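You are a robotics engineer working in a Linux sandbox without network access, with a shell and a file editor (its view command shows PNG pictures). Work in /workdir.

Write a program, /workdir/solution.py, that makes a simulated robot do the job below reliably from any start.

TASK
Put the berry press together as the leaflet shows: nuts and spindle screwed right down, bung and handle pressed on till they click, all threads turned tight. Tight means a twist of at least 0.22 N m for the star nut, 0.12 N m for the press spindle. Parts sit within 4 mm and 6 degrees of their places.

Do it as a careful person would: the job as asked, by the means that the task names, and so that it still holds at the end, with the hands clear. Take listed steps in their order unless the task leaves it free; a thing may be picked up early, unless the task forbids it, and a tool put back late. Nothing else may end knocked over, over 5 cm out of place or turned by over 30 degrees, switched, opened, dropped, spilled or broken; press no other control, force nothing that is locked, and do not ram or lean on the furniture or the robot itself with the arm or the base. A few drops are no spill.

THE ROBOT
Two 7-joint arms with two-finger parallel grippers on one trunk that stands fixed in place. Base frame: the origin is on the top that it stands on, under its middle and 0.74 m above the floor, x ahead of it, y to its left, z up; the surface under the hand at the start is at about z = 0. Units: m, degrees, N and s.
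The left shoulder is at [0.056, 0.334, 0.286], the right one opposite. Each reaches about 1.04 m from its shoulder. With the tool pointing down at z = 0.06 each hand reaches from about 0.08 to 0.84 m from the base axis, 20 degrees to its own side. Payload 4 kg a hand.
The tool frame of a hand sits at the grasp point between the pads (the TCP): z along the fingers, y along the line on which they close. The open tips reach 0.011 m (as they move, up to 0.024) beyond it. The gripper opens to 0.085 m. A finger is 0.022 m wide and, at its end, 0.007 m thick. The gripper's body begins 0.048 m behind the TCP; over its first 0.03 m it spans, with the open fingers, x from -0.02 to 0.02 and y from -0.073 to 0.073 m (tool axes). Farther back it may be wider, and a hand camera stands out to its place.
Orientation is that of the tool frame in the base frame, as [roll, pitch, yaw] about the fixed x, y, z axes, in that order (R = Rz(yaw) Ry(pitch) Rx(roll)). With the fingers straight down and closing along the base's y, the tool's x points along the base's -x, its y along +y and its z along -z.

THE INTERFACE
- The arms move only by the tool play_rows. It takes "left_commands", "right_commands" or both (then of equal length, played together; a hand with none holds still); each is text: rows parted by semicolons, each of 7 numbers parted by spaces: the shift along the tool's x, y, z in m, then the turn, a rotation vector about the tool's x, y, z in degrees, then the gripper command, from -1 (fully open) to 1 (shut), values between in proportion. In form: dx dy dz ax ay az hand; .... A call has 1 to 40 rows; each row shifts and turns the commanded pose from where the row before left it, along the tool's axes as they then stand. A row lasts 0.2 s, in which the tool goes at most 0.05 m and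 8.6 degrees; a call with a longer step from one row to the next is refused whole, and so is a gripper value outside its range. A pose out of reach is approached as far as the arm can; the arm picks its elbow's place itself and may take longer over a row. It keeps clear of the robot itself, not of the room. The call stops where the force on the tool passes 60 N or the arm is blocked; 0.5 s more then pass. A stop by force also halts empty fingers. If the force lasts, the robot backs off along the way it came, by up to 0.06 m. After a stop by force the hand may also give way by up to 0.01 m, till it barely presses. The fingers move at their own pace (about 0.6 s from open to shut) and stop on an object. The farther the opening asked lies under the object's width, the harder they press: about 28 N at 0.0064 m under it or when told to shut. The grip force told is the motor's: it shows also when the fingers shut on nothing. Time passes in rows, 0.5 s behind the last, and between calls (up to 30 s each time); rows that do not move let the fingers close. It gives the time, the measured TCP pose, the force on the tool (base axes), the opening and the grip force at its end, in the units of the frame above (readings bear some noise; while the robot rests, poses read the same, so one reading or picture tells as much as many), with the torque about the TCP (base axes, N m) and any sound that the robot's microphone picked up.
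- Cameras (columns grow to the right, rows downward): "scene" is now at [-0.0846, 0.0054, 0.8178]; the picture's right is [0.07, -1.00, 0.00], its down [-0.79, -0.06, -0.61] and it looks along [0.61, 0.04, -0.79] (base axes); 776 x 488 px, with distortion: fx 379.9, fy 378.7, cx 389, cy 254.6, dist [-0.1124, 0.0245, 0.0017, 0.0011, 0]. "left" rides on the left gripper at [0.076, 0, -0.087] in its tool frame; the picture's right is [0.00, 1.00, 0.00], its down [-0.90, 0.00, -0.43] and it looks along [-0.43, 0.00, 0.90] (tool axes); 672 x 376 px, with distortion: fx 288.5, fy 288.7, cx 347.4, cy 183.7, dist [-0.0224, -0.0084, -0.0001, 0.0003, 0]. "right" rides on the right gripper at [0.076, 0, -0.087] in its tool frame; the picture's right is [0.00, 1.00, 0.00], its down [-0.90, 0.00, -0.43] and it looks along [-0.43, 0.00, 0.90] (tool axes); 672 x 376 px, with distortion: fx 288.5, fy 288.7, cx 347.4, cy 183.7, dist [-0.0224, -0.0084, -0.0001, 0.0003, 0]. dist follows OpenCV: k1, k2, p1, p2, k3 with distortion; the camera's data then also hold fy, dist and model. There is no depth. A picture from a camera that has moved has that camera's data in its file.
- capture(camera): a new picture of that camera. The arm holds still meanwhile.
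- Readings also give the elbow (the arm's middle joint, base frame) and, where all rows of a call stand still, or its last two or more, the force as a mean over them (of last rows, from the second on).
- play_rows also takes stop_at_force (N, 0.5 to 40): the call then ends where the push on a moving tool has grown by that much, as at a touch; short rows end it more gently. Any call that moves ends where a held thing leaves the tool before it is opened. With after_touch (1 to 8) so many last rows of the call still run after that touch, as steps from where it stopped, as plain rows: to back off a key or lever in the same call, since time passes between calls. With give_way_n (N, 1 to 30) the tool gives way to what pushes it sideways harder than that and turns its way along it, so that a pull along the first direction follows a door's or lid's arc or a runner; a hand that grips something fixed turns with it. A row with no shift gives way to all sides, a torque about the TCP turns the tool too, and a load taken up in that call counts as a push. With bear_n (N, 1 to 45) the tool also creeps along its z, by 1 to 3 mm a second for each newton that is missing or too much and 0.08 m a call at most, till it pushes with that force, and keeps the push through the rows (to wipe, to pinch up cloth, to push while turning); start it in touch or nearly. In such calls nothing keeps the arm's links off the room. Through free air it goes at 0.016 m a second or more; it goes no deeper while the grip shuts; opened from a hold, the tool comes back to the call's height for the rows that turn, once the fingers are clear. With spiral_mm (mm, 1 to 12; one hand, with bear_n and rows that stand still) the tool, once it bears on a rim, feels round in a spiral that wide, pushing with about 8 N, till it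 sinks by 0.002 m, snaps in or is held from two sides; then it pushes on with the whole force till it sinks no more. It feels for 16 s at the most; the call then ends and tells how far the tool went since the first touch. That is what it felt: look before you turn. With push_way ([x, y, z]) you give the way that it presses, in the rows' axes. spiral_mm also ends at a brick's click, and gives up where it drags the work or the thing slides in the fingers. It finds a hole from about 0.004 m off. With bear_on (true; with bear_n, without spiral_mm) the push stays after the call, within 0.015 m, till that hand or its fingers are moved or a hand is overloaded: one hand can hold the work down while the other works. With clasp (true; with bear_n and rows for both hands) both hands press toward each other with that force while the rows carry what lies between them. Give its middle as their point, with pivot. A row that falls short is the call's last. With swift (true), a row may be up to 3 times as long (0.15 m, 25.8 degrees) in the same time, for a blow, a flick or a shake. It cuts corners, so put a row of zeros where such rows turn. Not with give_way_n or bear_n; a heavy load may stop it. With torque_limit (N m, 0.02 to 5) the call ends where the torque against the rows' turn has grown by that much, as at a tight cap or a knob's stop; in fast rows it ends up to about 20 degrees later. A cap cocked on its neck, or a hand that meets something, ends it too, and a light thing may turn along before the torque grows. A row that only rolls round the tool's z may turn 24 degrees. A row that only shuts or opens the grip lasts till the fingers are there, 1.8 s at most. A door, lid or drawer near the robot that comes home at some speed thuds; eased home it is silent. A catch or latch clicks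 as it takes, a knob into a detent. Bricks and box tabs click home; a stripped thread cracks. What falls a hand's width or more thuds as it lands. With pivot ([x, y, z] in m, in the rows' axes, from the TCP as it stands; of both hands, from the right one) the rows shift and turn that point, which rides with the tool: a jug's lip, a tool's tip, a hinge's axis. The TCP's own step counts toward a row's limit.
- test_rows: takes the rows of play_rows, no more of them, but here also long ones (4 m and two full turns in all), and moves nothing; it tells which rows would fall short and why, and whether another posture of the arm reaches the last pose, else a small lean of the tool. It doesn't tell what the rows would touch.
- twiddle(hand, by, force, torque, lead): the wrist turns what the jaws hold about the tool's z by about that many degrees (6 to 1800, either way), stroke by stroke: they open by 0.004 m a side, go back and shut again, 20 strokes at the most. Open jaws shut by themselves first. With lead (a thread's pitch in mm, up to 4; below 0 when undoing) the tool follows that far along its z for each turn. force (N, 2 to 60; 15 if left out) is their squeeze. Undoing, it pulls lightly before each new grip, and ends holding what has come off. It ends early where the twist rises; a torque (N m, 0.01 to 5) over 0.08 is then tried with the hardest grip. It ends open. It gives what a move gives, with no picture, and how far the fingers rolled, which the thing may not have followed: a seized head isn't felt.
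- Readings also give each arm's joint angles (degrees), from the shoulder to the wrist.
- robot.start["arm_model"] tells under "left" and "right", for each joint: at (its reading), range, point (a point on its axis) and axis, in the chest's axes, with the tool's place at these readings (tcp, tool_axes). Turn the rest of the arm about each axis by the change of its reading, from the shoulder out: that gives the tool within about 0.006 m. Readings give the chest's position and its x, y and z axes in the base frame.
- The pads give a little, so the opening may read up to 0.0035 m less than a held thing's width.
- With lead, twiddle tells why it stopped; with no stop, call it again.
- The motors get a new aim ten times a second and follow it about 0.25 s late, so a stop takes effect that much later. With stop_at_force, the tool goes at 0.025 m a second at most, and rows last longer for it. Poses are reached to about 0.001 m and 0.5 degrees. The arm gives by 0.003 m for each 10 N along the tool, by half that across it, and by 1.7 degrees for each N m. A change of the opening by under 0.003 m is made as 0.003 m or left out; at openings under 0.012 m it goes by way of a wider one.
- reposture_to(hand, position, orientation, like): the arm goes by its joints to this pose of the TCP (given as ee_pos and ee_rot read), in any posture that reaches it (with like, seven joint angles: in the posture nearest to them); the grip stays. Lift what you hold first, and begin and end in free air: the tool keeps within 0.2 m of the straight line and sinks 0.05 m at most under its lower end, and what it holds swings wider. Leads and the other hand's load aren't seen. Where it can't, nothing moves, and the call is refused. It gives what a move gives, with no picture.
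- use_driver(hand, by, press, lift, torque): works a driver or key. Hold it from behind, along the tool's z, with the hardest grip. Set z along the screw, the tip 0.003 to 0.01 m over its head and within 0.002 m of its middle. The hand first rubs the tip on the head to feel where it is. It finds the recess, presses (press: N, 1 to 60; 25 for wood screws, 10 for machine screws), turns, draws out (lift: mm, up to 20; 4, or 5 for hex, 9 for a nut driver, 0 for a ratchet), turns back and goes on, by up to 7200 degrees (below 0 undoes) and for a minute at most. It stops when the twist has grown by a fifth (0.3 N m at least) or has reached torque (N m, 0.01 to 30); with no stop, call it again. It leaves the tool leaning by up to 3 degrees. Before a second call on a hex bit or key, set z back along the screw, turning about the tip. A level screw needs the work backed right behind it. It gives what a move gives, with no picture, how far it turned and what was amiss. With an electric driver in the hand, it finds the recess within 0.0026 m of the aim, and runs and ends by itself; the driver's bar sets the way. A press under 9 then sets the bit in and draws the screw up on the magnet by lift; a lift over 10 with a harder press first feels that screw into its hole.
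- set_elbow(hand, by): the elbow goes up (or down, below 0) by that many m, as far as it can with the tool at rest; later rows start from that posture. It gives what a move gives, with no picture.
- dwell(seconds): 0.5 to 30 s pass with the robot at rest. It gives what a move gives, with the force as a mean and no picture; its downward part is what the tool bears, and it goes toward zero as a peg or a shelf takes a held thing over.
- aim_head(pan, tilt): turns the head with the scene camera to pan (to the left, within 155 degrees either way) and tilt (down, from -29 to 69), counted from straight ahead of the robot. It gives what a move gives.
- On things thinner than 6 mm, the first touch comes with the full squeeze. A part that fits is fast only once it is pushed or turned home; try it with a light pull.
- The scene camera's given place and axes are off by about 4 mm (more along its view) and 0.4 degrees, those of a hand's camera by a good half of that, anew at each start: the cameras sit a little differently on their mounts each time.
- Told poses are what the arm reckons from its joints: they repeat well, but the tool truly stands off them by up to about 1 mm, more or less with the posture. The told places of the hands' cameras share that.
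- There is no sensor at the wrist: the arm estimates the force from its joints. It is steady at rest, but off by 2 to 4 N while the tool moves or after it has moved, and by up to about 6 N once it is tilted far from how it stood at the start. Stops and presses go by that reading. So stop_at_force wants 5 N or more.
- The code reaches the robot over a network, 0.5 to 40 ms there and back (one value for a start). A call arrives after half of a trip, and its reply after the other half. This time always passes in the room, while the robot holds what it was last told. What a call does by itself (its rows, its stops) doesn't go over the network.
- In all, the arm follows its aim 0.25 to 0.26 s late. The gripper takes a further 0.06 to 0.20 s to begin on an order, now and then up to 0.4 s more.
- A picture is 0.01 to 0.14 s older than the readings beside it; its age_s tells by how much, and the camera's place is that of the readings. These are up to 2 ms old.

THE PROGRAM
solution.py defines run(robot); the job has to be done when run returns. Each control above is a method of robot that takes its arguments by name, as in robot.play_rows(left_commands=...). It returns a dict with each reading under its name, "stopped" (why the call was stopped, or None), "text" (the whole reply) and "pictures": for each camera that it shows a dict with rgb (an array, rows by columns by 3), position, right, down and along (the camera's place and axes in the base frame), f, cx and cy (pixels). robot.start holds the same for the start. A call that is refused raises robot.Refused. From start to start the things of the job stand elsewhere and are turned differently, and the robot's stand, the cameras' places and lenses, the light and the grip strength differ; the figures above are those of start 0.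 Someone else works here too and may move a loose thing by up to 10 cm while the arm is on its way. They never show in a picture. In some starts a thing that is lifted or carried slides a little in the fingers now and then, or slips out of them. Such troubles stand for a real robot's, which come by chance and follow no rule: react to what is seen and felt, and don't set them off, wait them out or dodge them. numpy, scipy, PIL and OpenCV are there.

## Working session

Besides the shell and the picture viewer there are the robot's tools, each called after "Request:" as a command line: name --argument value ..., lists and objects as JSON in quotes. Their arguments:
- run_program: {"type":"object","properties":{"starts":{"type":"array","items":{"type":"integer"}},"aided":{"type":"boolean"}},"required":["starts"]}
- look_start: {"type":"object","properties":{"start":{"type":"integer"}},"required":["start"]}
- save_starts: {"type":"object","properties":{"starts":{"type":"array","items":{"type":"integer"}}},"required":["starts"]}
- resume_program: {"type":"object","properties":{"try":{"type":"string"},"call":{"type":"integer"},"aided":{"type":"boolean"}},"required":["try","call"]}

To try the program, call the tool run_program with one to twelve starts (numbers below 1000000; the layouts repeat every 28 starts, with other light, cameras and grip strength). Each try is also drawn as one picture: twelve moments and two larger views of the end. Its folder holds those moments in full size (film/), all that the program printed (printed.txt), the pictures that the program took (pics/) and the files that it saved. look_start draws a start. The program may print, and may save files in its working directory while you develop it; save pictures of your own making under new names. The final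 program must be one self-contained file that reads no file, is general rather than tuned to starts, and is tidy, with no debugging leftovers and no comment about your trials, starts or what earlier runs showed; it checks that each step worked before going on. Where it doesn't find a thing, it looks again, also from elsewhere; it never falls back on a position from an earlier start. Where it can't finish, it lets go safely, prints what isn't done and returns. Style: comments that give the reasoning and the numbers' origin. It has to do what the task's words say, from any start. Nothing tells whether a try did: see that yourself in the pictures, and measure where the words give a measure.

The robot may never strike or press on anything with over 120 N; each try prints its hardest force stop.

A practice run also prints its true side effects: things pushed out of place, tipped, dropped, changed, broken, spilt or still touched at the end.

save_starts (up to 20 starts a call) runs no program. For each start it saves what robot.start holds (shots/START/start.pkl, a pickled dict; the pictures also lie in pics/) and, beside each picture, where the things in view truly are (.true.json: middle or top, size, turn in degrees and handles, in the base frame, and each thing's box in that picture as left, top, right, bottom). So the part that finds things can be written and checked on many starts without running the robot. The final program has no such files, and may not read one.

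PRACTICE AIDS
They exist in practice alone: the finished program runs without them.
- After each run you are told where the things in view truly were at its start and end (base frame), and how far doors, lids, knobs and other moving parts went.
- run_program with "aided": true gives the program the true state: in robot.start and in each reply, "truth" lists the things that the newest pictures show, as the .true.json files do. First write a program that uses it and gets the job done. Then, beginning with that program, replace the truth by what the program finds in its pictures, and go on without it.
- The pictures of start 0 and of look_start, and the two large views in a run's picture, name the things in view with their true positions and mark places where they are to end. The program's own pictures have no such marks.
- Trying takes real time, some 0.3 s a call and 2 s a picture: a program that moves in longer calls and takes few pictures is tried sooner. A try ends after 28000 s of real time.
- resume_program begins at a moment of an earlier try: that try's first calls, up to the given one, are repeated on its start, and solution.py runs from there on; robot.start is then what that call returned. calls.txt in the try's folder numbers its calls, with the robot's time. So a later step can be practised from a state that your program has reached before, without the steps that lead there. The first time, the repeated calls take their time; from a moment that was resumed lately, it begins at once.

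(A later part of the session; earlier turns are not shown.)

```bash
cd /workdir && cat tmp/m5.py; grep -E "pick|closed|ATTEMPT" runs/026_start7/log.txt | head -8; grep -E "pick bung|pick spindle|pick handle|pick star" runs/02[56]*/log.txt | cut -c1-150
```

```text
__name__='x'; exec(open('tmp/m2.py').read())
n,k=map(int,sys.argv[1:3]); rb,job=setup(n)
for h in job.hands: h.park()
part=job.todo[k]; room=job.room
for p in job.todo[:k]: p.T=None
print(part.name,part.middle(),part.T[:3,2],[(b.T[:2,3],round(yaw(b.T))) for b in room.ground[1:]])
grips, symmetries = grips_of(part.kind), part.kind.symmetries
T = (part.T @ symmetries)[:, None] @ np.stack([g.T for g in grips])
leans = angle(T[..., :3, 2], -Z)
usable = (leans < 92) & (room.gap(apply(T, np.stack([g.tips for g in grips])), 0.01, room.placed([part])).min(-1) > -0.003)
which,T=np.argwhere(usable),T[usable]; hand=job.hands[0]; out=[]
for c,i,q in hand.ranked(backed(T,HOVER),leans[usable]**2/50)[:600]:
    g=grips[which[i,1]]; path=np.r_[backed(T[i], SWEEP), shifted(T[i], np.outer((0.03, 0.06), Z))]; P=hand.along(q,path)
    if P is None: continue
    f,b=hand_at(g.width+SPARE); r={}
    for th in room.placed([part]):
        for nm,pts in(('f',f.points),('b',b.points)):
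            d=th.distance(apply(path,pts),.03).min()-(.004 if nm=='b' else 0)
            if d<.004: r[th.name+nm]=round(d*1e3,1)
        d=th.distance(hand.arm.spine(P),.2).min()-.075
        if d<.004: r[th.name+'S']=round(d*1e3,1)
    pts=hand.arm.spine(P); d=np.maximum(-room.area.distance(pts),pts[...,2]-room.HIGH).min()-.075
    if d<.004: r['area']=round(d*1e3,1)
    r={k:float(v) for k,v in r.items()}
    out.append((min(r.values(),default=9),round(c),round(g.width*1e3),round(leans[usable][i]),T[i][:3,1].round(2),r,P[3].round(0)))
for o in sorted(out,key=lambda o:-o[0])[:8]: print(o)
[   191 # 78 c  79] ATTEMPT bung
[   191 # 78 c  84]   pick bung ('left', 36, array([ 10.1, -15.6,  18. ]), array([-0.9,  0.5,  0. ]), 'lean', 30)
[   208 # 85 c  84] TROUBLE in close_on : the fingers have closed to 0 mm, not 36
[   211 # 87 c  84] ATTEMPT bung
[   232 # 96 c  88]   pick bung ('left', 36, array([-7.6, 18.5, 18. ]), array([ 0.7, -0.7,  0. ]), 'lean', 45)
[   254 #103 c  88]   closed left 36.4 of 36
[   262 #108 c  88] ATTEMPT bung
runs/025_start1/log.txt:[   131 # 64 c 104]   pick bung ('left', 12, array([-19.8,   0. ,  -5.3]), array([1. , 0. , 0.3]), 'lean', 15)
runs/025_start1/log.txt:[   580 #307 c 148]   pick star nut ('left', 36, array([ 0. , -3.5, 27.1]), array([ 0. ,  0.3, -1. ]), 'lean', 15)
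runs/025_start1/log.txt:[   626 #333 c 150]   pick star nut ('left', 36, array([ 0. ,  0. , 29.6]), array([ 0.,  0., -1.]), 'lean', 0)
runs/025_start1/log.txt:[   851 #367 c 152]   pick star nut ('left', 32, array([ 7. ,  0. , 27.5]), array([ 0.,  0., -1.]), 'lean', 0)
runs/025_start1/log.txt:[   891 #387 c 154]   pick star nut ('left', 32, array([-7. ,  0. , 27.5]), array([ 0.,  0., -1.]), 'lean', 0)
runs/025_start1/log.txt:[   928 #407 c 156]   pick star nut ('left', 32, array([-7. ,  0. , 27.5]), array([ 0.,  0., -1.]), 'lean', 0)
runs/025_start1/log.txt:[   966 #427 c 158]   pick star nut ('left', 32, array([ 7. ,  0. , 27.5]), array([ 0.,  0., -1.]), 'lean', 0)
runs/025_start1/log.txt:[  1006 #447 c 161]   pick star nut ('left', 36, array([ 0. , -7. , 27.1]), array([ 0.,  0., -1.]), 'lean', 0)
runs/025_start1/log.txt:[  1249 #488 c 176]   pick spindle ('left', 29, array([-10.3,   0. ,  68. ]), array([1., 0., 0.]), 'lean', 8)
runs/025_start1/log.txt:[  1298 #506 c 182]   pick spindle ('left', 29, array([14.3,  0. , 68. ]), array([-1.,  0., -0.]), 'lean', 13)
runs/025_start1/log.txt:[  1540 #557 c 191]   pick handle ('left', 24, array([ 3.4,  1.6, 30.1]), array([-0.2, -0.1, -1. ]), 'lean', 15)
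runs/025_start1/log.txt:[  1583 #579 c 192]   pick handle ('left', 24, array([ 0. ,  0. , 29.6]), array([ 0.,  0., -1.]), 'lean', 0)
runs/025_start2/log.txt:[   162 # 65 c  97]   pick bung ('left', 36, array([16.1,  0. , 18. ]), array([-1.,  0.,  0.]), 'lean', 4)
runs/025_start2/log.txt:[   208 # 84 c 104]   pick bung ('right', 12, array([18.,  0.,  0.]), array([-1.,  0., -0.]), 'lean', 4)
runs/025_start2/log.txt:[   642 #318 c 162]   pick star nut ('left', 32, array([ 0.,  0., 30.]), array([ 0.,  0., -1.]), 'lean', 0)
runs/025_start2/log.txt:[   671 #336 c 164]   pick star nut ('left', 36, array([ 0. ,  0. , 29.6]), array([ 0.,  0., -1.]), 'lean', 0)
runs/025_start2/log.txt:[   920 #377 c 167]   pick star nut ('left', 36, array([ 0. ,  0. , 29.6]), array([ 0.,  0., -1.]), 'lean', 0)
runs/025_start2/log.txt:[  1155 #411 c 171]   pick spindle ('left', 12, array([17.4,  0. , 43.7]), array([-1. ,  0. , -0.3]), 'lean', 12)
runs/025_start2/log.txt:[  1163 #415 c 173]   pick spindle ('left', 12, array([18. ,  0. , 38.9]), array([-1. ,  0. ,  0.3]), 'lean', 23)
runs/025_start2/log.txt:[  1396 #466 c 180]   pick handle ('left', 24, array([ 0. ,  0. , 29.6]), array([ 0.,  0., -1.]), 'lean', 17)
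runs/025_start21/log.txt:[   167 # 69 c  87]   pick bung ('left', 12, array([18.,  0.,  0.]), array([-1.,  0., -0.]), 'lean', 4)
runs/025_start21/log.txt:[   535 #267 c 130]   pick star nut ('left', 32, array([ 0.,  0., 30.]), array([ 0.,  0., -1.]), 'lean', 0)
runs/025_start21/log.txt:[   565 #285 c 131]   pick star nut ('left', 32, array([ 0.,  0., 30.]), array([ 0.,  0., -1.]), 'lean', 0)
runs/025_start21/log.txt:[   593 #303 c 133]   pick star nut ('left', 32, array([ 0.,  0., 30.]), array([ 0.,  0., -1.]), 'lean', 0)
runs/025_start21/log.txt:[   622 #321 c 134]   pick star nut ('left', 36, array([ 0. ,  0. , 29.6]), array([ 0.,  0., -1.]), 'lean', 0)
runs/025_start21/log.txt:[   844 #355 c 138]   pick star nut ('left', 22, array([  0. , -10.7,  11. ]), array([-0.,  1.,  0.]), 'lean', 0)
runs/025_start26/log.txt:[   220 # 91 c 103]   pick bung ('left', 16, array([21.2,  0. , 19.8]), array([-0.9,  0. ,  0.5]), 'lean', 26)
runs/025_start26/log.txt:[   253 #110 c 107]   pick bung ('left', 12, array([18.,  0.,  0.]), array([-1.,  0., -0.]), 'lean', 4)
runs/025_start26/log.txt:[   261 #114 c 118]   pick bung ('left', 12, array([18.,  0.,  0.]), array([-1.,  0., -0.]), 'lean', 4)
runs/025_start26/log.txt:[   640 #321 c 156]   pick star nut ('left', 36, array([ 0. , -7. , 27.1]), array([ 0.,  0., -1.]), 'lean', 0)
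runs/025_start26/log.txt:[   921 #377 c 163]   pick star nut ('left', 36, array([ 0. ,  3.5, 27.1]), array([ 0. , -0.3, -1. ]), 'lean', 15)
runs/025_start26/log.txt:[   950 #394 c 164]   pick star nut ('right', 32, array([ 0.,  0., 30.]), array([ 0.,  0., -1.]), 'lean', 0)
runs/025_start26/log.txt:[   986 #416 c 167]   pick star nut ('right', 36, array([ 0. ,  0. , 29.6]), array([ 0.,  0., -1.]), 'lean', 0)
runs/025_start26/log.txt:[  1261 #484 c 173]   pick spindle None
runs/025_start26/log.txt:[  1287 #495 c 175]   pick spindle None
runs/025_start26/log.txt:[  1305 #504 c 178]   pick spindle None
runs/025_start26/log.txt:[  1324 #513 c 181]   pick spindle None
runs/025_start26/log.txt:[  1343 #522 c 183]   pick spindle None
runs/025_start26/log.txt:[  1362 #531 c 186]   pick spindle None
runs/025_start26/log.txt:[  1380 #540 c 189]   pick spindle None
runs/025_start26/log.txt:[  1399 #549 c 191]   pick spindle None
runs/025_start26/log.txt:[  1418 #558 c 194]   pick spindle None
runs/025_start26/log.txt:[  1436 #567 c 197]   pick spindle None
runs/025_start6/log.txt:[   167 # 83 c 114]   pick bung ('left', 12, array([18. ,  0. , -6.1]), array([-1. ,  0. ,  0.3]), 'lean', 15)
runs/025_start6/log.txt:[   570 #290 c 160]   pick star nut ('left', 36, array([ 0. , -7. , 27.1]), array([ 0.,  0., -1.]), 'lean', 0)
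runs/025_start6/log.txt:[   800 #325 c 162]   pick star nut ('left', 36, array([ 0. ,  0. , 29.6]), array([ 0.,  0., -1.]), 'lean', 0)
runs/025_start6/log.txt:[  1038 #360 c 176]   pick spindle ('left', 29, array([-19.8,   0. ,  71. ]), array([1., 0., 0.]), 'lean', 21)
runs/025_start6/log.txt:[  1286 #416 c 225]   pick handle ('left', 24, array([  0. ,   9.3, -17.2]), array([ 0. , -0.7,  0.7]), 'lean', 45)
runs/026_start12/log.txt:[   191 # 83 c  82]   pick bung ('left', 16, array([-10.2,   0. ,  43.7]), array([ 0.5,  0. , -0.9]), 'lean', 30)
runs/026_start12/log.txt:[   230 #100 c  84]   pick bung ('left', 16, array([ 0. ,  0. , 46.9]), array([ 0.,  0., -1.]), 'lean', 0)
runs/026_start12/log.txt:[   590 #293 c 121]   pick star nut ('left', 32, array([-2.6,  0. , 25.7]), array([ 0.3,  0. , -1. ]), 'lean', 15)
runs/026_start12/log.txt:[   617 #311 c 122]   pick star nut ('left', 32, array([ 0.,  0., 30.]), array([ 0.,  0., -1.]), 'lean', 0)
runs/026_start12/log.txt:[   891 #361 c 131]   pick star nut ('left', 32, array([ 2.6,  0. , 25.7]), array([-0.3,  0. , -1. ]), 'lean', 15)
runs/026_start12/log.txt:[   961 #394 c 133]   pick star nut ('left', 32, array([ 0.,  0., 30.]), array([ 0.,  0., -1.]), 'lean', 0)
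runs/026_start12/log.txt:[  1230 #441 c 137]   pick spindle None
runs/026_start12/log.txt:[  1230 #441 c 142]   pick spindle ('left', 12, array([-21.6,   0. ,  18.5]), array([ 1. ,  0. , -0.3]), 'lean', 7)
runs/026_start12/log.txt:[  1504 #514 c 154]   pick handle ('left', 24, array([ 3.4,  1.6, 30.1]), array([-0.2, -0.1, -1. ]), 'lean', 15)
runs/026_start12/log.txt:[  1545 #536 c 155]   pick handle ('left', 24, array([ 0. ,  0. , 29.6]), array([ 0.,  0., -1.]), 'lean', 0)
runs/026_start21/log.txt:[   115 # 61 c  69]   pick bung ('left', 12, array([18.,  0.,  0.]), array([-1.,  0., -0.]), 'lean', 4)
runs/026_start21/log.txt:[   530 #275 c 107]   pick star nut ('left', 32, array([ 0.,  0., 30.]), array([ 0.,  0., -1.]), 'lean', 0)
runs/026_start21/log.txt:[   790 #319 c 111]   pick star nut ('left', 22, array([-9.3, -5.4, 11. ]), array([0.9, 0.5, 0. ]), 'lean', 0)
runs/026_start21/log.txt:[  1054 #374 c 116]   pick spindle None
runs/026_start21/log.txt:[  1054 #374 c 118]   pick spindle ('left', 12, array([20.5,  0. , 21. ]), array([-1.,  0., -0.]), 'lean', 13)
runs/026_start21/log.txt:[  1312 #438 c 126]   pick handle ('left', 24, array([ 0. ,  0. , 29.6]), array([ 0.,  0., -1.]), 'lean', 0)
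runs/026_start24/log.txt:[   196 # 78 c  92]   pick bung ('left', 12, array([19.4,  0. , -7.5]), array([-0.7,  0. ,  0.7]), 'lean', 42)
runs/026_start24/log.txt:[   632 #317 c 144]   pick star nut ('left', 32, array([ 2.6,  0. , 25.7]), array([-0.3,  0. , -1. ]), 'lean', 15)
runs/026_start24/log.txt:[   673 #341 c 146]   pick star nut ('left', 32, array([ 7. ,  0. , 27.5]), array([ 0.,  0., -1.]), 'lean', 0)
runs/026_start24/log.txt:[   970 #397 c 150]   pick star nut None
runs/026_start24/log.txt:[   970 #397 c 154]   pick star nut ('left', 37, array([  0. , -15.9,  22.3]), array([ 0. ,  1. , -0.3]), 'lean', 23)
runs/026_start24/log.txt:[  1029 #428 c 165]   pick star nut ('left', 37, array([ 0. ,  9.5, 16. ]), array([ 0., -1.,  0.]), 'lean', 38)
runs/026_start24/log.txt:[  1397 #532 c 177]   pick spindle ('left', 29, array([10.3,  0. , 68. ]), array([-1.,  0., -0.]), 'lean', 8)
runs/026_start24/log.txt:[  1415 #540 c 182]   pick spindle ('left', 29, array([10.3,  0. , 68. ]), array([-1.,  0., -0.]), 'lean', 8)
runs/026_start24/log.txt:[  1449 #559 c 190]   pick spindle ('left', 12, array([18.,  0., 29.]), array([-1.,  0., -0.]), 'lean', 8)
runs/026_start24/log.txt:[  1689 #616 c 199]   pick handle ('left', 24, array([ 3.4,  1.6, 30.1]), array([-0.2, -0.1, -1. ]), 'lean', 15)
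runs/026_start24/log.txt:[  1734 #639 c 201]   pick handle ('left', 24, array([ 0. ,  0. , 29.6]), array([ 0.,  0., -1.]), 'lean', 0)
runs/026_start26/log.txt:[   228 # 85 c  93]   pick bung ('left', 16, array([21.2,  0. , 19.8]), array([-0.9,  0. ,  0.5]), 'lean', 26)
runs/026_start26/log.txt:[   284 #112 c 106]   pick bung ('left', 12, array([18.,  0.,  0.]), array([-1.,  0., -0.]), 'lean', 4)
runs/026_start26/log.txt:[   729 #355 c 147]   pick star nut ('left', 32, array([ 7. ,  0. , 27.5]), array([ 0.,  0., -1.]), 'lean', 0)
runs/026_start26/log.txt:[   983 #402 c 154]   pick star nut ('left', 32, array([-3.6,  0. , 27.5]), array([ 0.3,  0. , -1. ]), 'lean', 15)
runs/026_start26/log.txt:[  1012 #419 c 155]   pick star nut ('right', 32, array([ 0.,  0., 30.]), array([ 0.,  0., -1.]), 'lean', 0)
runs/026_start26/log.txt:[  1266 #466 c 159]   pick spindle None
runs/026_start26/log.txt:[  1266 #466 c 162]   pick spindle ('left', 12, array([15.,  0., 17.]), array([-1.,  0., -0.]), 'lean', 5)
runs/026_start26/log.txt:[  1303 #482 c 165]   pick spindle None
runs/026_start26/log.txt:[  1303 #482 c 168]   pick spindle ('left', 12, array([-20.5,   0. ,  13. ]), array([1., 0., 0.]), 'lean', 8)
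runs/026_start26/log.txt:[  1553 #542 c 184]   pick handle ('left', 16, array([ 37.8, -17.7,  14. ]), array([ 0.5,  0.9, -0. ]), 'lean', 30)
runs/026_start3/log.txt:[   135 # 69 c  76]   pick bung ('left', 36, array([16.1,  0. , 18. ]), array([-1.,  0.,  0.]), 'lean', 4)
runs/026_start3/log.txt:[   205 # 88 c  83]   pick bung ('left', 12, array([18.,  0.,  0.]), array([-1.,  0., -0.]), 'lean', 4)
runs/026_start3/log.txt:[   747 #384 c 153]   pick star nut ('left', 32, array([ 0.,  0., 30.]), array([ 0.,  0., -1.]), 'lean', 0)
runs/026_start3/log.txt:[  1001 #429 c 156]   pick star nut ('left', 32, array([ 0.,  0., 30.]), array([ 0.,  0., -1.]), 'lean', 0)
runs/026_start3/log.txt:[  1277 #483 c 160]   pick spindle ('left', 12, array([18. ,  0. , 44.1]), array([-1. ,  0. , -0.3]), 'lean', 12)
runs/026_start3/log.txt:[  1513 #537 c 168]   pick handle ('left', 24, array([ 0. ,  0. , 29.6]), array([ 0.,  0., -1.]), 'lean', 0)
runs/026_start7/log.txt:[   191 # 78 c  84]   pick bung ('left', 36, array([ 10.1, -15.6,  18. ]), array([-0.9,  0.5,  0. ]), 'lean', 30)
runs/026_start7/log.txt:[   232 # 96 c  88]   pick bung ('left', 36, array([-7.6, 18.5, 18. ]), array([ 0.7, -0.7,  0. ]), 'lean', 45)
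```

Request:
run_program --starts '[7,15,4,5,8,9]' --aided true

```text
start 7: the program ran to its end; ended at 1591 s after 559 calls; force stops 0; side effects: none; picture: runs/027_start7/film.png
truly, at the start (base frame, m): berry press base middle [0.49, 0.108, 0.089], turned 49.0 degrees; drain plate middle [0.433, -0.137, 0.024], turned 45.0 degrees; press basket middle [0.325, -0.248, 0.052], turned -84.0 degrees; wooden ram middle [0.26, -0.1, 0.055], turned 41.0 degrees; press yoke middle [0.718, 0.274, 0.02], turned 48.0 degrees; spacer sleeve middle [0.59, 0.285, 0.075], turned 46.0 degrees; spacer sleeve middle [0.638, 0.336, 0.075], turned 46.0 degrees; star nut middle [0.755, 0.153, 0.02], turned -55.0 degrees; star nut middle [0.797, 0.231, 0.02], turned -20.0 degrees; press spindle middle [0.686, 0.359, 0.021], turned -179.0 degrees; press handle middle [0.889, 0.366, 0.02], turned -118.0 degrees; outlet bung middle [0.865, 0.225, 0.018], turned -127.0 degrees; press parts board middle [0.332, -0.141, 0.005], turned 45.0 degrees; berry press leaflet middle [0.326, 0.308, 0.133], turned 56.0 degrees; press fittings board middle [0.738, 0.296, 0.02], turned 46.0 degrees; citrus press lever middle [0.772, 0.786, 0.386], turned to 80.0 degrees (shut 80.0, open 0.0)
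truly, at the end (base frame, m): berry press base middle [0.49, 0.108, 0.089], turned 49.0 degrees; drain plate middle [0.476, 0.121, 0.037], turned 57.0 degrees; press basket middle [0.476, 0.119, 0.071], turned -44.0 degrees; wooden ram middle [0.476, 0.12, 0.098], turned 82.0 degrees; press yoke middle [0.477, 0.12, 0.161], turned 49.0 degrees; spacer sleeve middle [0.533, 0.183, 0.084], turned 37.0 degrees; spacer sleeve middle [0.42, 0.056, 0.084], turned 6.0 degrees; star nut middle [0.42, 0.056, 0.177], turned -100.0 degrees; star nut middle [0.532, 0.184, 0.177], turned -153.0 degrees; press spindle middle [0.477, 0.12, 0.19], turned -135.0 degrees; press handle middle [0.477, 0.12, 0.234], turned 48.0 degrees
truly, parts that move: citrus press lever turns from 80 (shut) to 0 (open) degrees: 80 at the start, 80 to 80 on the way, 80 at the end
The spindle: it doesn't lie as it was seen before.
The press is put together.

start 15: the program ran to its end; ended at 1543 s after 565 calls; force stops 0; side effects: none; picture: runs/027_start15/film.png
truly, at the start (base frame, m): berry press base middle [0.528, 0.104, 0.089], turned 46.0 degrees; drain plate middle [0.416, -0.127, 0.024], turned 44.0 degrees; press basket middle [0.289, -0.218, 0.052], turned 126.0 degrees; wooden ram middle [0.189, -0.08, 0.055], turned 24.0 degrees; press yoke middle [0.754, 0.243, 0.02], turned 41.0 degrees; spacer sleeve middle [0.62, 0.297, 0.075], turned 37.0 degrees; spacer sleeve middle [0.676, 0.339, 0.075], turned 37.0 degrees; star nut middle [0.739, 0.137, 0.02], turned 37.0 degrees; star nut middle [0.799, 0.182, 0.02], turned 37.0 degrees; press spindle middle [0.718, 0.374, 0.021], turned 105.0 degrees; press handle middle [0.881, 0.371, 0.021],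 turned -104.0 degrees; outlet bung middle [0.895, 0.246, 0.018], turned -65.0 degrees; berry press leaflet middle [0.382, 0.346, 0.133], turned 38.0 degrees; press parts board middle [0.315, -0.129, 0.005], turned 44.0 degrees; press fittings board middle [0.768, 0.283, 0.02], turned 37.0 degrees; citrus press lever middle [0.772, 0.786, 0.386], turned to 80.0 degrees (shut 80.0, open 0.0)
truly, at the end (base frame, m): berry press base middle [0.528, 0.104, 0.089], turned 46.0 degrees; drain plate middle [0.515, 0.116, 0.037], turned 52.0 degrees; press basket middle [0.516, 0.116, 0.071], turned 153.0 degrees; wooden ram middle [0.515, 0.116, 0.098], turned 80.0 degrees; press yoke middle [0.515, 0.116, 0.161], turned 46.0 degrees; spacer sleeve middle [0.573, 0.178, 0.084], turned 20.0 degrees; spacer sleeve middle [0.456, 0.055, 0.084], turned 0.0 degrees; star nut middle [0.573, 0.178, 0.177], turned -39.0 degrees; star nut middle [0.456, 0.055, 0.177], turned -34.0 degrees; press spindle middle [0.515, 0.116, 0.19], turned -158.0 degrees; press handle middle [0.515, 0.116, 0.234], turned -133.0 degrees; outlet bung middle [0.57, 0.064, 0.046], turned 19.0 degrees
truly, parts that move: citrus press lever turns from 80 (shut) to 0 (open) degrees: 80 at the start, 80 to 80 on the way, 80 at the end
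The spindle: it doesn't lie as it was seen before.
The spindle: it has slid in the fingers.
The spindle: it has slid in the fingers.
The press is put together.

start 4: the program ran to its end; ended at 1342 s after 577 calls; force stops 0; side effects: none; picture: runs/027_start4/film.png
truly, at the start (base frame, m): berry press base middle [0.473, -0.007, 0.089], turned -50.0 degrees; drain plate middle [0.294, -0.116, 0.024], turned 132.0 degrees; press basket middle [0.315, -0.351, 0.052], turned 57.0 degrees; wooden ram middle [0.146, -0.177, 0.055], turned -95.0 degrees; press yoke middle [0.659, 0.215, 0.02], turned 41.0 degrees; spacer sleeve middle [0.534, 0.242, 0.075], turned 39.0 degrees; spacer sleeve middle [0.589, 0.286, 0.075], turned 39.0 degrees; star nut middle [0.66, 0.087, 0.02], turned 39.0 degrees; star nut middle [0.716, 0.169, 0.02], turned -95.0 degrees; press spindle middle [0.611, 0.363, 0.018], turned 159.0 degrees; press handle middle [0.813, 0.276, 0.021], turned 44.0 degrees; outlet bung middle [0.818, 0.203, 0.018], turned -127.0 degrees; berry press leaflet middle [0.243, 0.237, 0.133], turned 46.0 degrees; press fittings board middle [0.683, 0.234, 0.02], turned 39.0 degrees; press parts board middle [0.264, -0.205, 0.005], turned 46.0 degrees
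truly, at the end (base frame, m): berry press base middle [0.473, -0.007, 0.089], turned -50.0 degrees; drain plate middle [0.488, 0.004, 0.037], turned -173.0 degrees; press basket middle [0.487, 0.005, 0.071], turned 138.0 degrees; wooden ram middle [0.487, 0.005, 0.098], turned -57.0 degrees; press yoke middle [0.487, 0.005, 0.161], turned -50.0 degrees; spacer sleeve middle [0.542, -0.06, 0.084], turned 19.0 degrees; spacer sleeve middle [0.431, 0.07, 0.084], turned 18.0 degrees; star nut middle [0.66, 0.087, 0.02], turned 39.0 degrees; star nut middle [0.542, -0.06, 0.177], turned -135.0 degrees; press spindle middle [0.611, 0.363, 0.018], turned 159.0 degrees; press handle middle [0.813, 0.276, 0.021], turned 44.0 degrees; outlet bung middle [0.429, -0.044, 0.046], turned -64.0 degrees; citrus press lever middle [0.702, 0.715, 0.386], turned to 80.0 degrees (shut 80.0, open 0.0)
truly, parts that move: citrus press lever turns from 80 (shut) to 0 (open) degrees: 80 at the start, 80 to 80 on the way, 80 at the end
The bung: it has left the fingers.
The star nut: it turns without getting tight.
The star nut: no hand can get at it.
The star nut: no hand can get at it.
The star nut: no hand can get at it.
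The star nut: no hand can get at it.
The star nut: no hand can get at it.
The star nut: no hand can get at it.
The star nut: no hand can get at it.
The star nut: no hand can get at it.
The star nut: no hand can get at it.
The star nut: no hand can get at it.
The star nut: no hand can get at it.
Stopped: it fails again and again. Not fitted: star nut, star nut, spindle, handle.

start 5: the program ran to its end; ended at 1690 s after 596 calls; force stops 0; side effects: none; picture: runs/027_start5/film.png
truly, at the start (base frame, m): berry press base middle [0.533, 0.077, 0.089], turned -22.0 degrees; drain plate middle [0.44, -0.159, 0.024], turned 141.0 degrees; press basket middle [0.333, -0.247, 0.052], turned 49.0 degrees; wooden ram middle [0.271, -0.074, 0.055], turned 124.0 degrees; press yoke middle [0.746, 0.273, 0.02], turned 45.0 degrees; spacer sleeve middle [0.619, 0.291, 0.075], turned 43.0 degrees; spacer sleeve middle [0.67, 0.339, 0.075], turned 43.0 degrees; star nut middle [0.744, 0.166, 0.02], turned 104.0 degrees; star nut middle [0.788, 0.216, 0.02], turned 42.0 degrees; press spindle middle [0.738, 0.414, 0.021], turned -30.0 degrees; press handle middle [0.854, 0.375, 0.021], turned 133.0 degrees; outlet bung middle [0.842, 0.235, 0.018], turned 104.0 degrees; berry press leaflet middle [0.29, 0.231, 0.133], turned 53.0 degrees; press parts board middle [0.336, -0.151, 0.005], turned 49.0 degrees; press fittings board middle [0.768, 0.294, 0.02], turned 43.0 degrees
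truly, at the end (base frame, m): berry press base middle [0.533, 0.077, 0.089], turned -22.0 degrees; drain plate middle [0.54, 0.095, 0.037], turned 140.0 degrees; press basket middle [0.54, 0.095, 0.071], turned 64.0 degrees; wooden ram middle [0.539, 0.095, 0.098], turned 161.0 degrees; press yoke middle [0.539, 0.094, 0.161], turned 158.0 degrees; spacer sleeve middle [0.618, 0.063, 0.084], turned 41.0 degrees; spacer sleeve middle [0.461, 0.126, 0.084], turned 17.0 degrees; star nut middle [0.461, 0.126, 0.177], turned -46.0 degrees; star nut middle [0.619, 0.062, 0.177], turned 13.0 degrees; press spindle middle [0.539, 0.094, 0.19], turned -55.0 degrees; press handle middle [0.539, 0.094, 0.234], turned 159.0 degrees; outlet bung middle [0.511, 0.023, 0.046], turned 148.0 degrees
truly, parts that move: citrus press lever turns from 80 (shut) to 0 (open) degrees: 80 at the start, 80 to 80 on the way, 80 at the end
The sleeve: no grip on it suits its seat.
The spindle: it doesn't lie as it was seen before.
The spindle: it doesn't lie as it was seen before.
The spindle: no hand can get at it.
The spindle: it doesn't lie as it was seen before.
The spindle: it doesn't lie as it was seen before.
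The press is put together.

start 8: the program ran to its end; ended at 1361 s after 474 calls; force stops 0; side effects: none; picture: runs/027_start8/film.png
truly, at the start (base frame, m): berry press base middle [0.505, 0.101, 0.089], turned 47.0 degrees; drain plate middle [0.479, -0.171, 0.024], turned -90.0 degrees; press basket middle [0.322, -0.237, 0.052], turned 45.0 degrees; wooden ram middle [0.203, -0.105, 0.055], turned 129.0 degrees; press yoke middle [0.718, 0.27, 0.02], turned 46.0 degrees; spacer sleeve middle [0.591, 0.286, 0.075], turned 44.0 degrees; spacer sleeve middle [0.641, 0.335, 0.075], turned 44.0 degrees; star nut middle [0.784, 0.092, 0.011], turned -170.0 degrees; star nut middle [0.779, 0.238, 0.02], turned 6.0 degrees; press spindle middle [0.678, 0.402, 0.021], turned 50.0 degrees; press handle middle [0.819, 0.4, 0.021], turned 100.0 degrees; outlet bung middle [0.835, 0.3, 0.018], turned -83.0 degrees; berry press leaflet middle [0.279, 0.204, 0.133], turned 47.0 degrees; press parts board middle [0.332, -0.141, 0.005], turned 45.0 degrees; press fittings board middle [0.739, 0.291, 0.02], turned 44.0 degrees
truly, at the end (base frame, m): berry press base middle [0.505, 0.101, 0.089], turned 47.0 degrees; drain plate middle [0.491, 0.114, 0.037], turned -41.0 degrees; press basket middle [0.491, 0.113, 0.071], turned 121.0 degrees; wooden ram middle [0.49, 0.113, 0.098], turned 173.0 degrees; press yoke middle [0.491, 0.113, 0.161], turned 47.0 degrees; spacer sleeve middle [0.549, 0.175, 0.084], turned 34.0 degrees; spacer sleeve middle [0.434, 0.051, 0.084], turned 4.0 degrees; star nut middle [0.433, 0.051, 0.177], turned 138.0 degrees; star nut middle [0.549, 0.176, 0.177], turned -36.0 degrees; press spindle middle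 [0.491, 0.113, 0.19], turned 124.0 degrees; press handle middle [0.491, 0.113, 0.234], turned 48.0 degrees; outlet bung middle [0.547, 0.061, 0.046], turned 94.0 degrees
truly, parts that move: citrus press lever turns from 80 (shut) to 0 (open) degrees: 80 at the start, 80 to 80 on the way, 80 at the end
The spindle: it doesn't lie as it was seen before.
The press is put together.

start 9: the program ran to its end; ended at 2126 s after 818 calls; force stops 0; side effects: none; picture: runs/027_start9/film.png
truly, at the start (base frame, m): berry press base middle [0.548, 0.062, 0.089], turned 124.0 degrees; drain plate middle [0.487, -0.179, 0.024], turned -37.0 degrees; press basket middle [0.287, -0.209, 0.052], turned 21.0 degrees; wooden ram middle [0.319, -0.046, 0.055], turned -146.0 degrees; press yoke middle [0.744, 0.257, 0.02], turned 50.0 degrees; spacer sleeve middle [0.616, 0.264, 0.075], turned 48.0 degrees; spacer sleeve middle [0.663, 0.316, 0.075], turned 48.0 degrees; star nut middle [0.766, 0.13, 0.02], turned 48.0 degrees; star nut middle [0.784, 0.221, 0.02], turned -159.0 degrees; press spindle middle [0.731, 0.402, 0.021], turned -32.0 degrees; press handle middle [0.825, 0.413, 0.021], turned 29.0 degrees; outlet bung middle [0.878, 0.292, 0.018], turned -43.0 degrees; press parts board middle [0.332, -0.141, 0.005], turned 45.0 degrees; berry press leaflet middle [0.246, 0.182, 0.133], turned 47.0 degrees; press fittings board middle [0.764, 0.279, 0.02], turned 48.0 degrees
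truly, at the end (base frame, m): berry press base middle [0.548, 0.062, 0.089], turned 124.0 degrees; drain plate middle [0.533, 0.052, 0.037], turned -4.0 degrees; press basket middle [0.533, 0.052, 0.071], turned 125.0 degrees; wooden ram middle [0.532, 0.053, 0.098], turned -122.0 degrees; press yoke middle [0.533, 0.052, 0.161], turned -56.0 degrees; spacer sleeve middle [0.485, 0.121, 0.084], turned 27.0 degrees; spacer sleeve middle [0.58, -0.019, 0.084], turned 12.0 degrees; star nut middle [0.581, -0.018, 0.177], turned 40.0 degrees; star nut middle [0.485, 0.122, 0.177], turned 159.0 degrees; press spindle middle [0.533, 0.052, 0.19], turned -116.0 degrees; press handle middle [0.533, 0.051, 0.235], turned -161.0 degrees
truly, parts that move: citrus press lever turns from 80 (shut) to 0 (open) degrees: 80 at the start, 80 to 80 on the way, 80 at the end; nut mill crank turns from 0 (shut) to 360 (open) degrees: -72000 at the start, -72000 to -72000 on the way, -72000 at the end
The spindle: it doesn't lie as it was seen before.
The handle: it doesn't click.
Stopped: it is nowhere to be seen. Not fitted: handle.
```

```bash
cd /workdir; grep -n -A60 "ATTEMPT star nut" runs/027_start4/log.txt | head -90 | cut -c1-230
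```

```text
176:[   838 #399 c 192] ATTEMPT star nut
177-[   838 #399 c 192]   pick star nut ('left', 32, array([ 0.,  0., 30.]), array([ 0.,  0., -1.]), 'lean', 0)
178-[   843 #403 c 192]   search star nut r0.01 n1 -> 0.86 mid [716.5 167.7  18.9] tilt 0 err [ 0.5 -1.3 -1.1]
179-[   843 #403 c 192]   confirm star nut 0.88 d [ 0.6 -1.1 -0.2] r [ 0.1  0.1 -2.2] mid [716.5 167.9  18.8] tilt 0 err [ 0.5 -1.1 -1.2]
180-[   848 #406 c 192]   closed left 31.9 of 32
181-[   852 #409 c 193]   held star nut 0.77  vs grip d [0.4 0.  0.3] r [ 0.   0.6 -0. ] mid [717.1 167.5  77.3] tilt 0 err [ 1.1 -0.5 -1.7]
182-[   856 #413 c 193]   held star nut 0.65 SLID vs grip d [-1.8  0.1 -1.3] r [-0.   0.5 -0. ] mid [540.6 -58.2 208.6] tilt 0 err [-1.4  0.8 -4.4]
183-[   879 #423 c 194]   HELD2 star nut 0.22 vs grip d [-5.8  0.  -2.1] r [-0.  20.4 -0.1] mid [538.9 -56.1 209.7] tilt 20 err [-3.1  2.9 -3.3]
184-[   901 #431 c 195]   press 0.92 d [-0.1  0.  -0. ] r [ 0.  0. -0.] at [486.9   4.8  -1.3]
185-[   903 #434 c 195]   held star nut 0.60 SLID vs grip d [-1.5 -0.  -1.1] r [-0.   0.2 -0. ] mid [540.9 -58.5 200. ] tilt 0 err [-1.1  0.5 -4. ]
186-[   912 #439 c 196]   HELD2 star nut 0.31 vs grip d [-1.2 -0.1 -1.2] r [-0.  -2.4  0.1] mid [541.  -58.6 200. ] tilt 3 err [-1.   0.4 -4. ]
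187-[   919 #442 c 196]   press 1.05 d [ 0.2 -0.2 -0. ] r [ 0.  0. -0.] at [487.1   4.6  -1.3]
188-[   923 #444 c 196]     play_rows {'stop_at_force': 7} ['stopped in row 10 (left hand): the force on the '] p [542.4 -60.2 199.8] F [-0.9  1.4  0.3] gap 31.9
189-[   923 #444 c 196]   inserted off 0.5 -3.8 0.1 cost 42
190-[   923 #444 c 196]   screw_home
191-[   924 #445 c 196]     play_rows {'bear_n': 4} [] p [542.4 -60.3 199.8] F [1.5 2.2 2.5] gap 31.9
192-[   928 #446 c 196]     play_rows {'bear_n': 4} [] p [541.3 -59.7 199.1] F [-0.6  1.6  2. ] gap 31.9
193-[   989 #449 c 196]     twiddle {'hand': 'left', 'by': 720.0, 'force': 15, 'torque': 0.36, 'lead': 1.5} ['fingers rolled: 720.0'] p [542.7 -59.6 193.6] F [-0.4  1.6 -1. ] gap 47.6
194-[  1049 #451 c 196]     twiddle {'hand': 'left', 'by': 720.0, 'force': 15, 'torque': 0.36, 'lead': 1.5} ['fingers rolled: 720.0'] p [542.1 -59.8 193.9] F [-1.5  1.1 -1.7] gap 48.1
195-[  1116 #453 c 196]     twiddle {'hand': 'left', 'by': 720.0, 'force': 15, 'torque': 0.36, 'lead': 1.5} ['fingers rolled: 614.0', 'stopped: the twist at the wrist rose to the torq'] p [541.9 -59.7 192.8] F [-0.6  1.  -0.8] gap
196-[  1116 #453 c 196] TROUBLE in screw_home : it turns without getting tight
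197:[  1119 #455 c 196] ATTEMPT star nut
198-[  1119 #455 c 196]   locate
199-[  1150 #469 c 197]   seated star nut n3 0.72 off 1.1 -0.7 0.7 mid [541.9 -59.1 175. ] tilt 1 err [-0.1  0.9 -2. ]
200-[  1150 #469 c 198]   pick star nut None
201-[  1150 #469 c 200]   pick star nut None
202-[  1150 #469 c 200] TROUBLE in attempt : no hand can get at it
203:[  1154 #470 c 200] ATTEMPT star nut
204-[  1154 #470 c 200]   locate
205-[  1170 #480 c 201]   seated star nut n3 0.81 off 1.1 -0.7 0.8 mid [541.9 -59.1 175. ] tilt 1 err [-0.1  0.9 -2. ]
206-[  1170 #480 c 201]   pick star nut None
207-[  1170 #480 c 203]   pick star nut None
208-[  1170 #480 c 203] TROUBLE in attempt : no hand can get at it
209:[  1170 #480 c 203] ATTEMPT star nut
210-[  1170 #480 c 203]   locate
211-[  1188 #490 c 204]   seated star nut n3 0.77 off 1.2 -0.7 0.8 mid [541.9 -59.  175. ] tilt 1 err [-0.1  1.  -2. ]
212-[  1188 #490 c 204]   pick star nut None
213-[  1188 #490 c 206]   pick star nut None
214-[  1188 #490 c 206] TROUBLE in attempt : no hand can get at it
215:[  1191 #491 c 206] ATTEMPT star nut
216-[  1191 #491 c 206]   locate
217-[  1207 #501 c 207]   seated star nut n3 0.79 off 1.1 -0.5 0.8 mid [541.9 -59.1 175.2] tilt 1 err [-0.1  0.9 -1.8]
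218-[  1207 #501 c 207]   pick star nut None
219-[  1207 #501 c 209]   pick star nut None
220-[  1207 #501 c 209] TROUBLE in attempt : no hand can get at it
221:[  1207 #501 c 209] ATTEMPT star nut
222-[  1207 #501 c 209]   locate
223-[  1224 #511 c 209]   seated star nut n3 0.78 off 1.0 -0.7 0.8 mid [541.9 -59.1 175. ] tilt 1 err [-0.1  0.9 -2. ]
224-[  1224 #511 c 210]   pick star nut None
225-[  1224 #511 c 211]   pick star nut None
226-[  1224 #511 c 211] TROUBLE in attempt : no hand can get at it
227:[  1228 #512 c 211] ATTEMPT star nut
228-[  1228 #512 c 211]   locate
229-[  1243 #522 c 212]   seated star nut n3 0.76 off 1.3 -0.9 0.5 mid [542.1 -58.9 174.8] tilt 0 err [ 0.1  1.1 -2.2]
230-[  1243 #522 c 212]   pick star nut None
231-[  1243 #522 c 214]   pick star nut None
232-[  1243 #522 c 214] TROUBLE in attempt : no hand can get at it
233:[  1243 #522 c 214] ATTEMPT star nut
234-[  1243 #522 c 214]   locate
235-[  1260 #532 c 214]   seated star nut n3 0.74 off 1.1 -0.7 0.6 mid [542.  -59.1 175. ] tilt 1 err [-0.   0.9 -2. ]
236-[  1260 #532 c 215]   pick star nut None
237-[  1260 #532 c 216]   pick star nut None
238-[  1260 #532 c 216] TROUBLE in attempt : no hand can get at it
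239:[  1264 #533 c 216] ATTEMPT star nut
240-[  1264 #533 c 216]   locate
241-[  1279 #543 c 217]   seated star nut n3 0.77 off 1.1 -0.6 0.8 mid [542.  -59.  175.1] tilt 1 err [-0.   1.  -1.9]
242-[  1279 #543 c 218]   pick star nut None
243-[  1279 #543 c 219]   pick star nut None
244-[  1279 #543 c 219] TROUBLE in attempt : no hand can get at it
245:[  1279 #543 c 219] ATTEMPT star nut
246-[  1279 #543 c 219]   locate
247-[  1297 #553 c 220]   seated star nut n3 0.76 off 1.0 -0.7 0.8 mid [541.9 -59.1 175. ] tilt 1 err [-0.1  0.9 -2. ]
248-[  1297 #553 c 220]   pick star nut None
249-[  1297 #553 c 222]   pick star nut None
250-[  1297 #553 c 222] TROUBLE in attempt : no hand can get at it
251:[  1300 #554 c 222] ATTEMPT star nut
252-[  1300 #554 c 222]   locate
253-[  1316 #564 c 222]   seated star nut n3 0.76 off 1.0 -0.5 0.8 mid [541.9 -59.1 175.2] tilt 1 err [-0.1  0.9 -1.8]
254-[  1316 #564 c 223]   pick star nut None
255-[  1316 #564 c 225]   pick star nut None
256-[  1316 #564 c 225] TROUBLE in attempt : no hand can get at it
257:[  1316 #564 c 225] ATTEMPT star nut
258-[  1316 #564 c 225]   locate
259-[  1334 #574 c 225]   seated star nut n3 0.81 off 1.2 -0.8 0.8 mid [542.1 -58.9 174.9] tilt 1 err [ 0.1  1.1 -2.1]
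260-[  1334 #574 c 226]   pick star nut None
261-[  1334 #574 c 228]   pick star nut None
262-[  1334 #574 c 228] TROUBLE in attempt : no hand can get at it
263-[  1337 #575 c 228]   finish
264-[  1342 #577 c 228] END
```

```bash
cd /workdir && grep -A75 "ATTEMPT handle" runs/027_start9/log.txt | head -75 | cut -c1-230
```

```text
[  1468 #492 c 183] ATTEMPT handle
[  1468 #492 c 194]   pick handle ('left', 24, array([-3.8,  0. , 30.1]), array([ 0.3,  0. , -1. ]), 'lean', 15)
[  1491 #500 c 194]   search handle r0.01 n1 -> 1.26 mid [826.  413.4  19.9] tilt 0 err [ 1.   0.4 -1.1]
[  1491 #500 c 194]   confirm handle 1.27 d [ 0.3  0.2 -0. ] r [-0.5  0.5 -0. ] mid [825.8 413.3  20.3] tilt 1 err [ 0.8  0.3 -0.7]
[  1497 #503 c 194]   closed left 24.0 of 24
[  1501 #506 c 194]   held handle 0.96  vs grip d [-0.3 -0.1 -0.2] r [ 0.  -0.2  0. ] mid [826.1 413.2  79.6] tilt 1 err [ 2.1  1.2 -1.4]
[  1501 #506 c 194]   put_down
[  1507 #510 c 195]   held handle 0.92  vs grip d [-0.3 -0.  -0.2] r [-0.1 -0.3 -0.2] mid [ 434.6 -123.4   90.2] tilt 0 err [ 2.6 -0.4 -1.8]
[  1513 #514 c 195]   pick handle ('left', 24, array([ 0. ,  0. , 29.6]), array([ 0.,  0., -1.]), 'lean', 0)
[  1517 #518 c 196]   search handle r0.01 n1 -> 1.04 mid [ 432.1 -122.8   19.9] tilt 0 err [ 0.1  0.2 -1.1]
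[  1517 #518 c 196]   confirm handle 1.06 d [-1.8  0.4 -0.3] r [0.2 0.4 0.2] mid [ 432.4 -122.9   19.7] tilt 0 err [ 0.4  0.1 -1.3]
[  1522 #521 c 196]   closed left 24.0 of 24
[  1526 #524 c 196]   held handle 1.10  vs grip d [-0.6  0.1 -0.4] r [ 0.  -1.   0.1] mid [ 433.2 -122.9   80.1] tilt 1 err [ 1.2  0.1 -1.9]
[  1536 #529 c 196]   held handle 0.90  vs grip d [-0.6  0.1 -0.5] r [ 0.  -0.6  0.6] mid [533.9  52.2 268.5] tilt 0 err [-1.1  0.2 -1.5]
[  1536 #529 c 196]   press 0.67 d [-0.7 -0.9 -0. ] r [-0.  -0.  -0.2] at [533.5  50.8  -0.3]
[  1538 #532 c 197]   held handle 0.83  vs grip d [-0.6  0.  -0.5] r [ 0.  -0.4  0.8] mid [533.6  51.5 259.5] tilt 1 err [-0.4  0.5 -1.5]
[  1538 #532 c 197]   press 0.67 d [ 0.3  0.2 -0. ] r [-0.  -0.  -0.1] at [533.8  51.   -0.3]
[  1544 #534 c 197]     play_rows {'stop_at_force': 7} ['stopped in row 16 (left hand): the force on the '] p [533.4  51.1 250.8] F [ 0.4  1.8 -0.2] gap 24.0
[  1544 #534 c 197]   inserted off 0.7 -3.1 0.4 cost 80
[  1544 #534 c 197]   press_home
[  1545 #535 c 197]     play_rows {'bear_n': 15} [] p [533.5  51.1 250.5] F [-2.1  3.5 12.9] gap 24.0
[  1546 #536 c 197]     play_rows {'bear_n': 23} [] p [533.5  50.9 249.8] F [-3.8  5.1 19.4] gap 24.0
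[  1547 #537 c 197]     play_rows {'bear_n': 31} [] p [533.8  50.1 246.6] F [-5.7  4.5 27.5] gap 24.0
[  1548 #538 c 197]     play_rows {'bear_n': 39} [] p [533.8  50.1 246.5] F [-8.   6.  36.1] gap 24.0
[  1548 #538 c 197] TROUBLE in press_home : it doesn't click
[  1552 #540 c 197] ATTEMPT handle
[  1552 #540 c 197]   locate
[  1574 #553 c 198]   seated handle n3 0.19 off 0.6 0.1 0.1 mid [533.   51.  231.8] tilt 0 err [ 5.   2.  -9.2]
[  1574 #553 c 200]   search handle r0.18 n3 -> 0.00 
[  1592 #561 c 201]   search handle r0.18 n2 -> 0.09 mid [568.5  -8.8  32.7] tilt 45 err [  40.5  -57.8 -208.3]
[  1609 #569 c 202]   search handle r0.18 n2 -> 0.30 mid [421.4 234.1  24.7] tilt 45 err [-106.6  185.1 -216.3]
[  1620 #576 c 203]   search handle r0.18 n2 -> 0.29 mid [410.9 218.6  24.7] tilt 45 err [-122.1  167.6 -210.3]
[  1640 #583 c 205]   search handle r0.18 n2 -> 0.00 
[  1656 #592 c 205]   search handle r0.18 n2 -> 0.00 
[  1672 #601 c 207]   search handle r0.18 n2 -> 0.21 mid [276.9  80.4  28. ] tilt 180 err [-256.1   29.4 -207. ]
[  1692 #610 c 208]   search handle r0.18 n2 -> 0.00 
[  1712 #619 c 208]   search handle r0.18 n2 -> 0.00 
[  1727 #627 c 210]   search handle r0.18 n2 -> 0.13 mid [ 627.3 -124.7   15.8] tilt 45 err [  94.3 -175.7 -219.2]
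[  1747 #637 c 211]   search handle r0.18 n2 -> 0.28 mid [52.3 76.  15.8] tilt 45 err [-480.7   25.  -219.2]
[  1760 #644 c 212]   search handle r0.18 n2 -> 0.21 mid [427.6 240.7  24.8] tilt 135 err [-105.4  189.7 -210.2]
[  1781 #650 c 213]   search handle r0.18 n2 -> 0.09 mid [847.6 226.7  24.7] tilt 135 err [ 314.6  175.7 -210.3]
[  1797 #660 c 214]   search handle r0.18 n2 -> 0.11 mid [ 416.  -389.9   15.8] tilt 45 err [-117.  -440.9 -219.2]
[  1806 #666 c 215]   search handle r0.18 n2 -> 0.24 mid [238.7  33.1  24.8] tilt 135 err [-294.3  -17.9 -210.2]
[  1831 #680 c 217]   search handle r0.18 n2 -> 0.32 mid [ 79.3 135.5  11. ] tilt 180 err [-453.7   84.5 -224. ]
[  1847 #690 c 219]   search handle r0.18 n2 -> 0.14 mid [393.2 203.5  20. ] tilt 180 err [-139.8  152.5 -215. ]
[  1861 #697 c 219]   search handle r0.18 n2 -> 0.00 
[  1881 #704 c 220]   search handle r0.18 n2 -> 0.14 mid [865.5 389.   24.7] tilt 135 err [ 332.5  338.  -210.3]
[  1898 #715 c 221]   search handle r0.18 n2 -> 0.26 mid [ 104.3 -317.6   15.8] tilt 45 err [-428.7 -368.6 -219.2]
[  1921 #727 c 223]   search handle r0.18 n2 -> 0.15 mid [283.5 365.4  15.8] tilt 135 err [-249.5  314.4 -219.2]
[  1944 #734 c 224]   search handle r0.18 n2 -> 0.22 mid [831.5 545.5  15.8] tilt 45 err [ 298.5  494.5 -219.2]
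[  1958 #742 c 225]   search handle r0.18 n2 -> 0.00 
[  1975 #752 c 225]   search handle r0.18 n2 -> 0.00 
[  1990 #761 c 226]   search handle r0.18 n2 -> 0.17 mid [352.  369.3  15.8] tilt 135 err [-181.   318.3 -219.2]
[  2003 #767 c 226]   search handle r0.18 n2 -> 0.00 
[  2023 #774 c 228]   search handle r0.18 n2 -> 0.18 mid [998.5  59.6  15.8] tilt 45 err [ 465.5    8.6 -219.2]
[  2045 #785 c 229]   search handle r0.18 n2 -> 0.22 mid [ 104.  -324.1   15.7] tilt 135 err [-429.  -375.1 -219.3]
[  2076 #800 c 231]   search handle r0.18 n2 -> 0.15 mid [281.  367.5  15.8] tilt 135 err [-252.   316.5 -219.2]
[  2102 #809 c 232]   search handle r0.18 n2 -> 0.15 mid [854.6 583.3  10.7] tilt 90 err [ 321.6  532.3 -224.3]
[  2120 #816 c 234]   search handle r0.18 n2 -> 0.21 mid [1107.9  239.2   15.8] tilt 45 err [ 574.9  188.2 -219.2]
[  2120 #816 c 234]   finish
[  2126 #818 c 234] END
```

```bash
cd /workdir && cat tmp/pic.py tmp/ov.py tmp/track.py; ls runs/027_start9 | head; ls runs/027_start9/ov* | tail -12; python tmp/track.py 027_start9 handle | tail -12
```

```text
import pickle,sys,glob,cv2,numpy as np
ims=[]
for a in sys.argv[1:]:
    run,i=a.split(':'); i=int(i)
    rec=pickle.load(open(glob.glob(f'/workdir/runs/{run}*')[0]+'/rec.pkl','rb'))
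    while not (rec[i][0]=='capture' and isinstance(rec[i][2],dict)): i-=1
    p=rec[i][2]['pictures'][rec[i][1]['camera']]
    im=cv2.resize(cv2.imdecode(p['rgb'],1)[...,::-1].copy(),(806,451),interpolation=cv2.INTER_CUBIC); cv2.putText(im,f'{run} #{i}',(4,16),0,0.5,(0,0,255),2); ims.append(im)
if len(ims)%2 and len(ims)>1: ims.append(ims[0]*0)
cv2.imwrite('/workdir/tmp/a.png',np.vstack([np.hstack(ims[i:i+2]) for i in range(0,len(ims),2)]))
import sys,cv2,glob,numpy as np
d=glob.glob(f'/workdir/runs/{sys.argv[1]}*')[0]; ids=[]
for a in sys.argv[2:]:
    ids+=list(range(int(a.split('-')[0]),int(a.split('-')[-1])+1))
ims=[cv2.imread(f'{d}/ov{i:03d}.jpg') for i in ids]; ims=[i for i in ims if i is not None]
c=min(4,len(ims))
while len(ims)%c: ims.append(np.zeros_like(ims[0]))
cv2.imwrite('/workdir/tmp/a.png',np.vstack([np.hstack(ims[i:i+c]) for i in range(0,len(ims),c)]))
import pickle,sys,glob,numpy as np
d=glob.glob(f'/workdir/runs/{sys.argv[1]}*')[0]
rec=pickle.load(open(d+'/rec.pkl','rb')); last={}
for i,(n,k,r) in enumerate(rec):
    if isinstance(r,dict) and n in('start','capture'):
        for t in r.get('truth',[]):
            if sys.argv[2] in t['name'] and 'centre' in t:
                v=np.r_[np.array(t['centre'])*1e3,t.get('yaw',0),t.get('tilt',0)]
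                if t['name'] not in last or np.abs(v-last[t['name']]).max()>2.5:
                    print(i,r.get('clock'),t['name'],v); last[t['name']]=v
calls.txt
film
film.png
log.txt
ov001.jpg
ov002.jpg
ov003.jpg
ov004.jpg
ov005.jpg
ov006.jpg
runs/027_start9/ov090.jpg
runs/027_start9/ov091.jpg
runs/027_start9/ov092.jpg
runs/027_start9/ov093.jpg
runs/027_start9/ov094.jpg
runs/027_start9/ov095.jpg
runs/027_start9/ov096.jpg
runs/027_start9/ov097.jpg
runs/027_start9/ov098.jpg
runs/027_start9/ov099.jpg
runs/027_start9/ov100.jpg
runs/027_start9/ov101.jpg
0 0.0 press handle [825. 413.  21.  29.   0.]
506 None press handle [824. 412.  81.  29.   0.]
510 None press handle [ 432. -123.   92.  -20.    1.]
518 None press handle [ 432. -123.   21.  -20.    0.]
524 None press handle [ 432. -123.   82.  -20.    0.]
529 None press handle [535.  52. 270. 125.   1.]
532 None press handle [534.  51. 261. 125.   0.]
544 None press handle [528.  49. 241. 122.  31.]
573 None press handle [ 533.   51.  235. -161.    0.]
```

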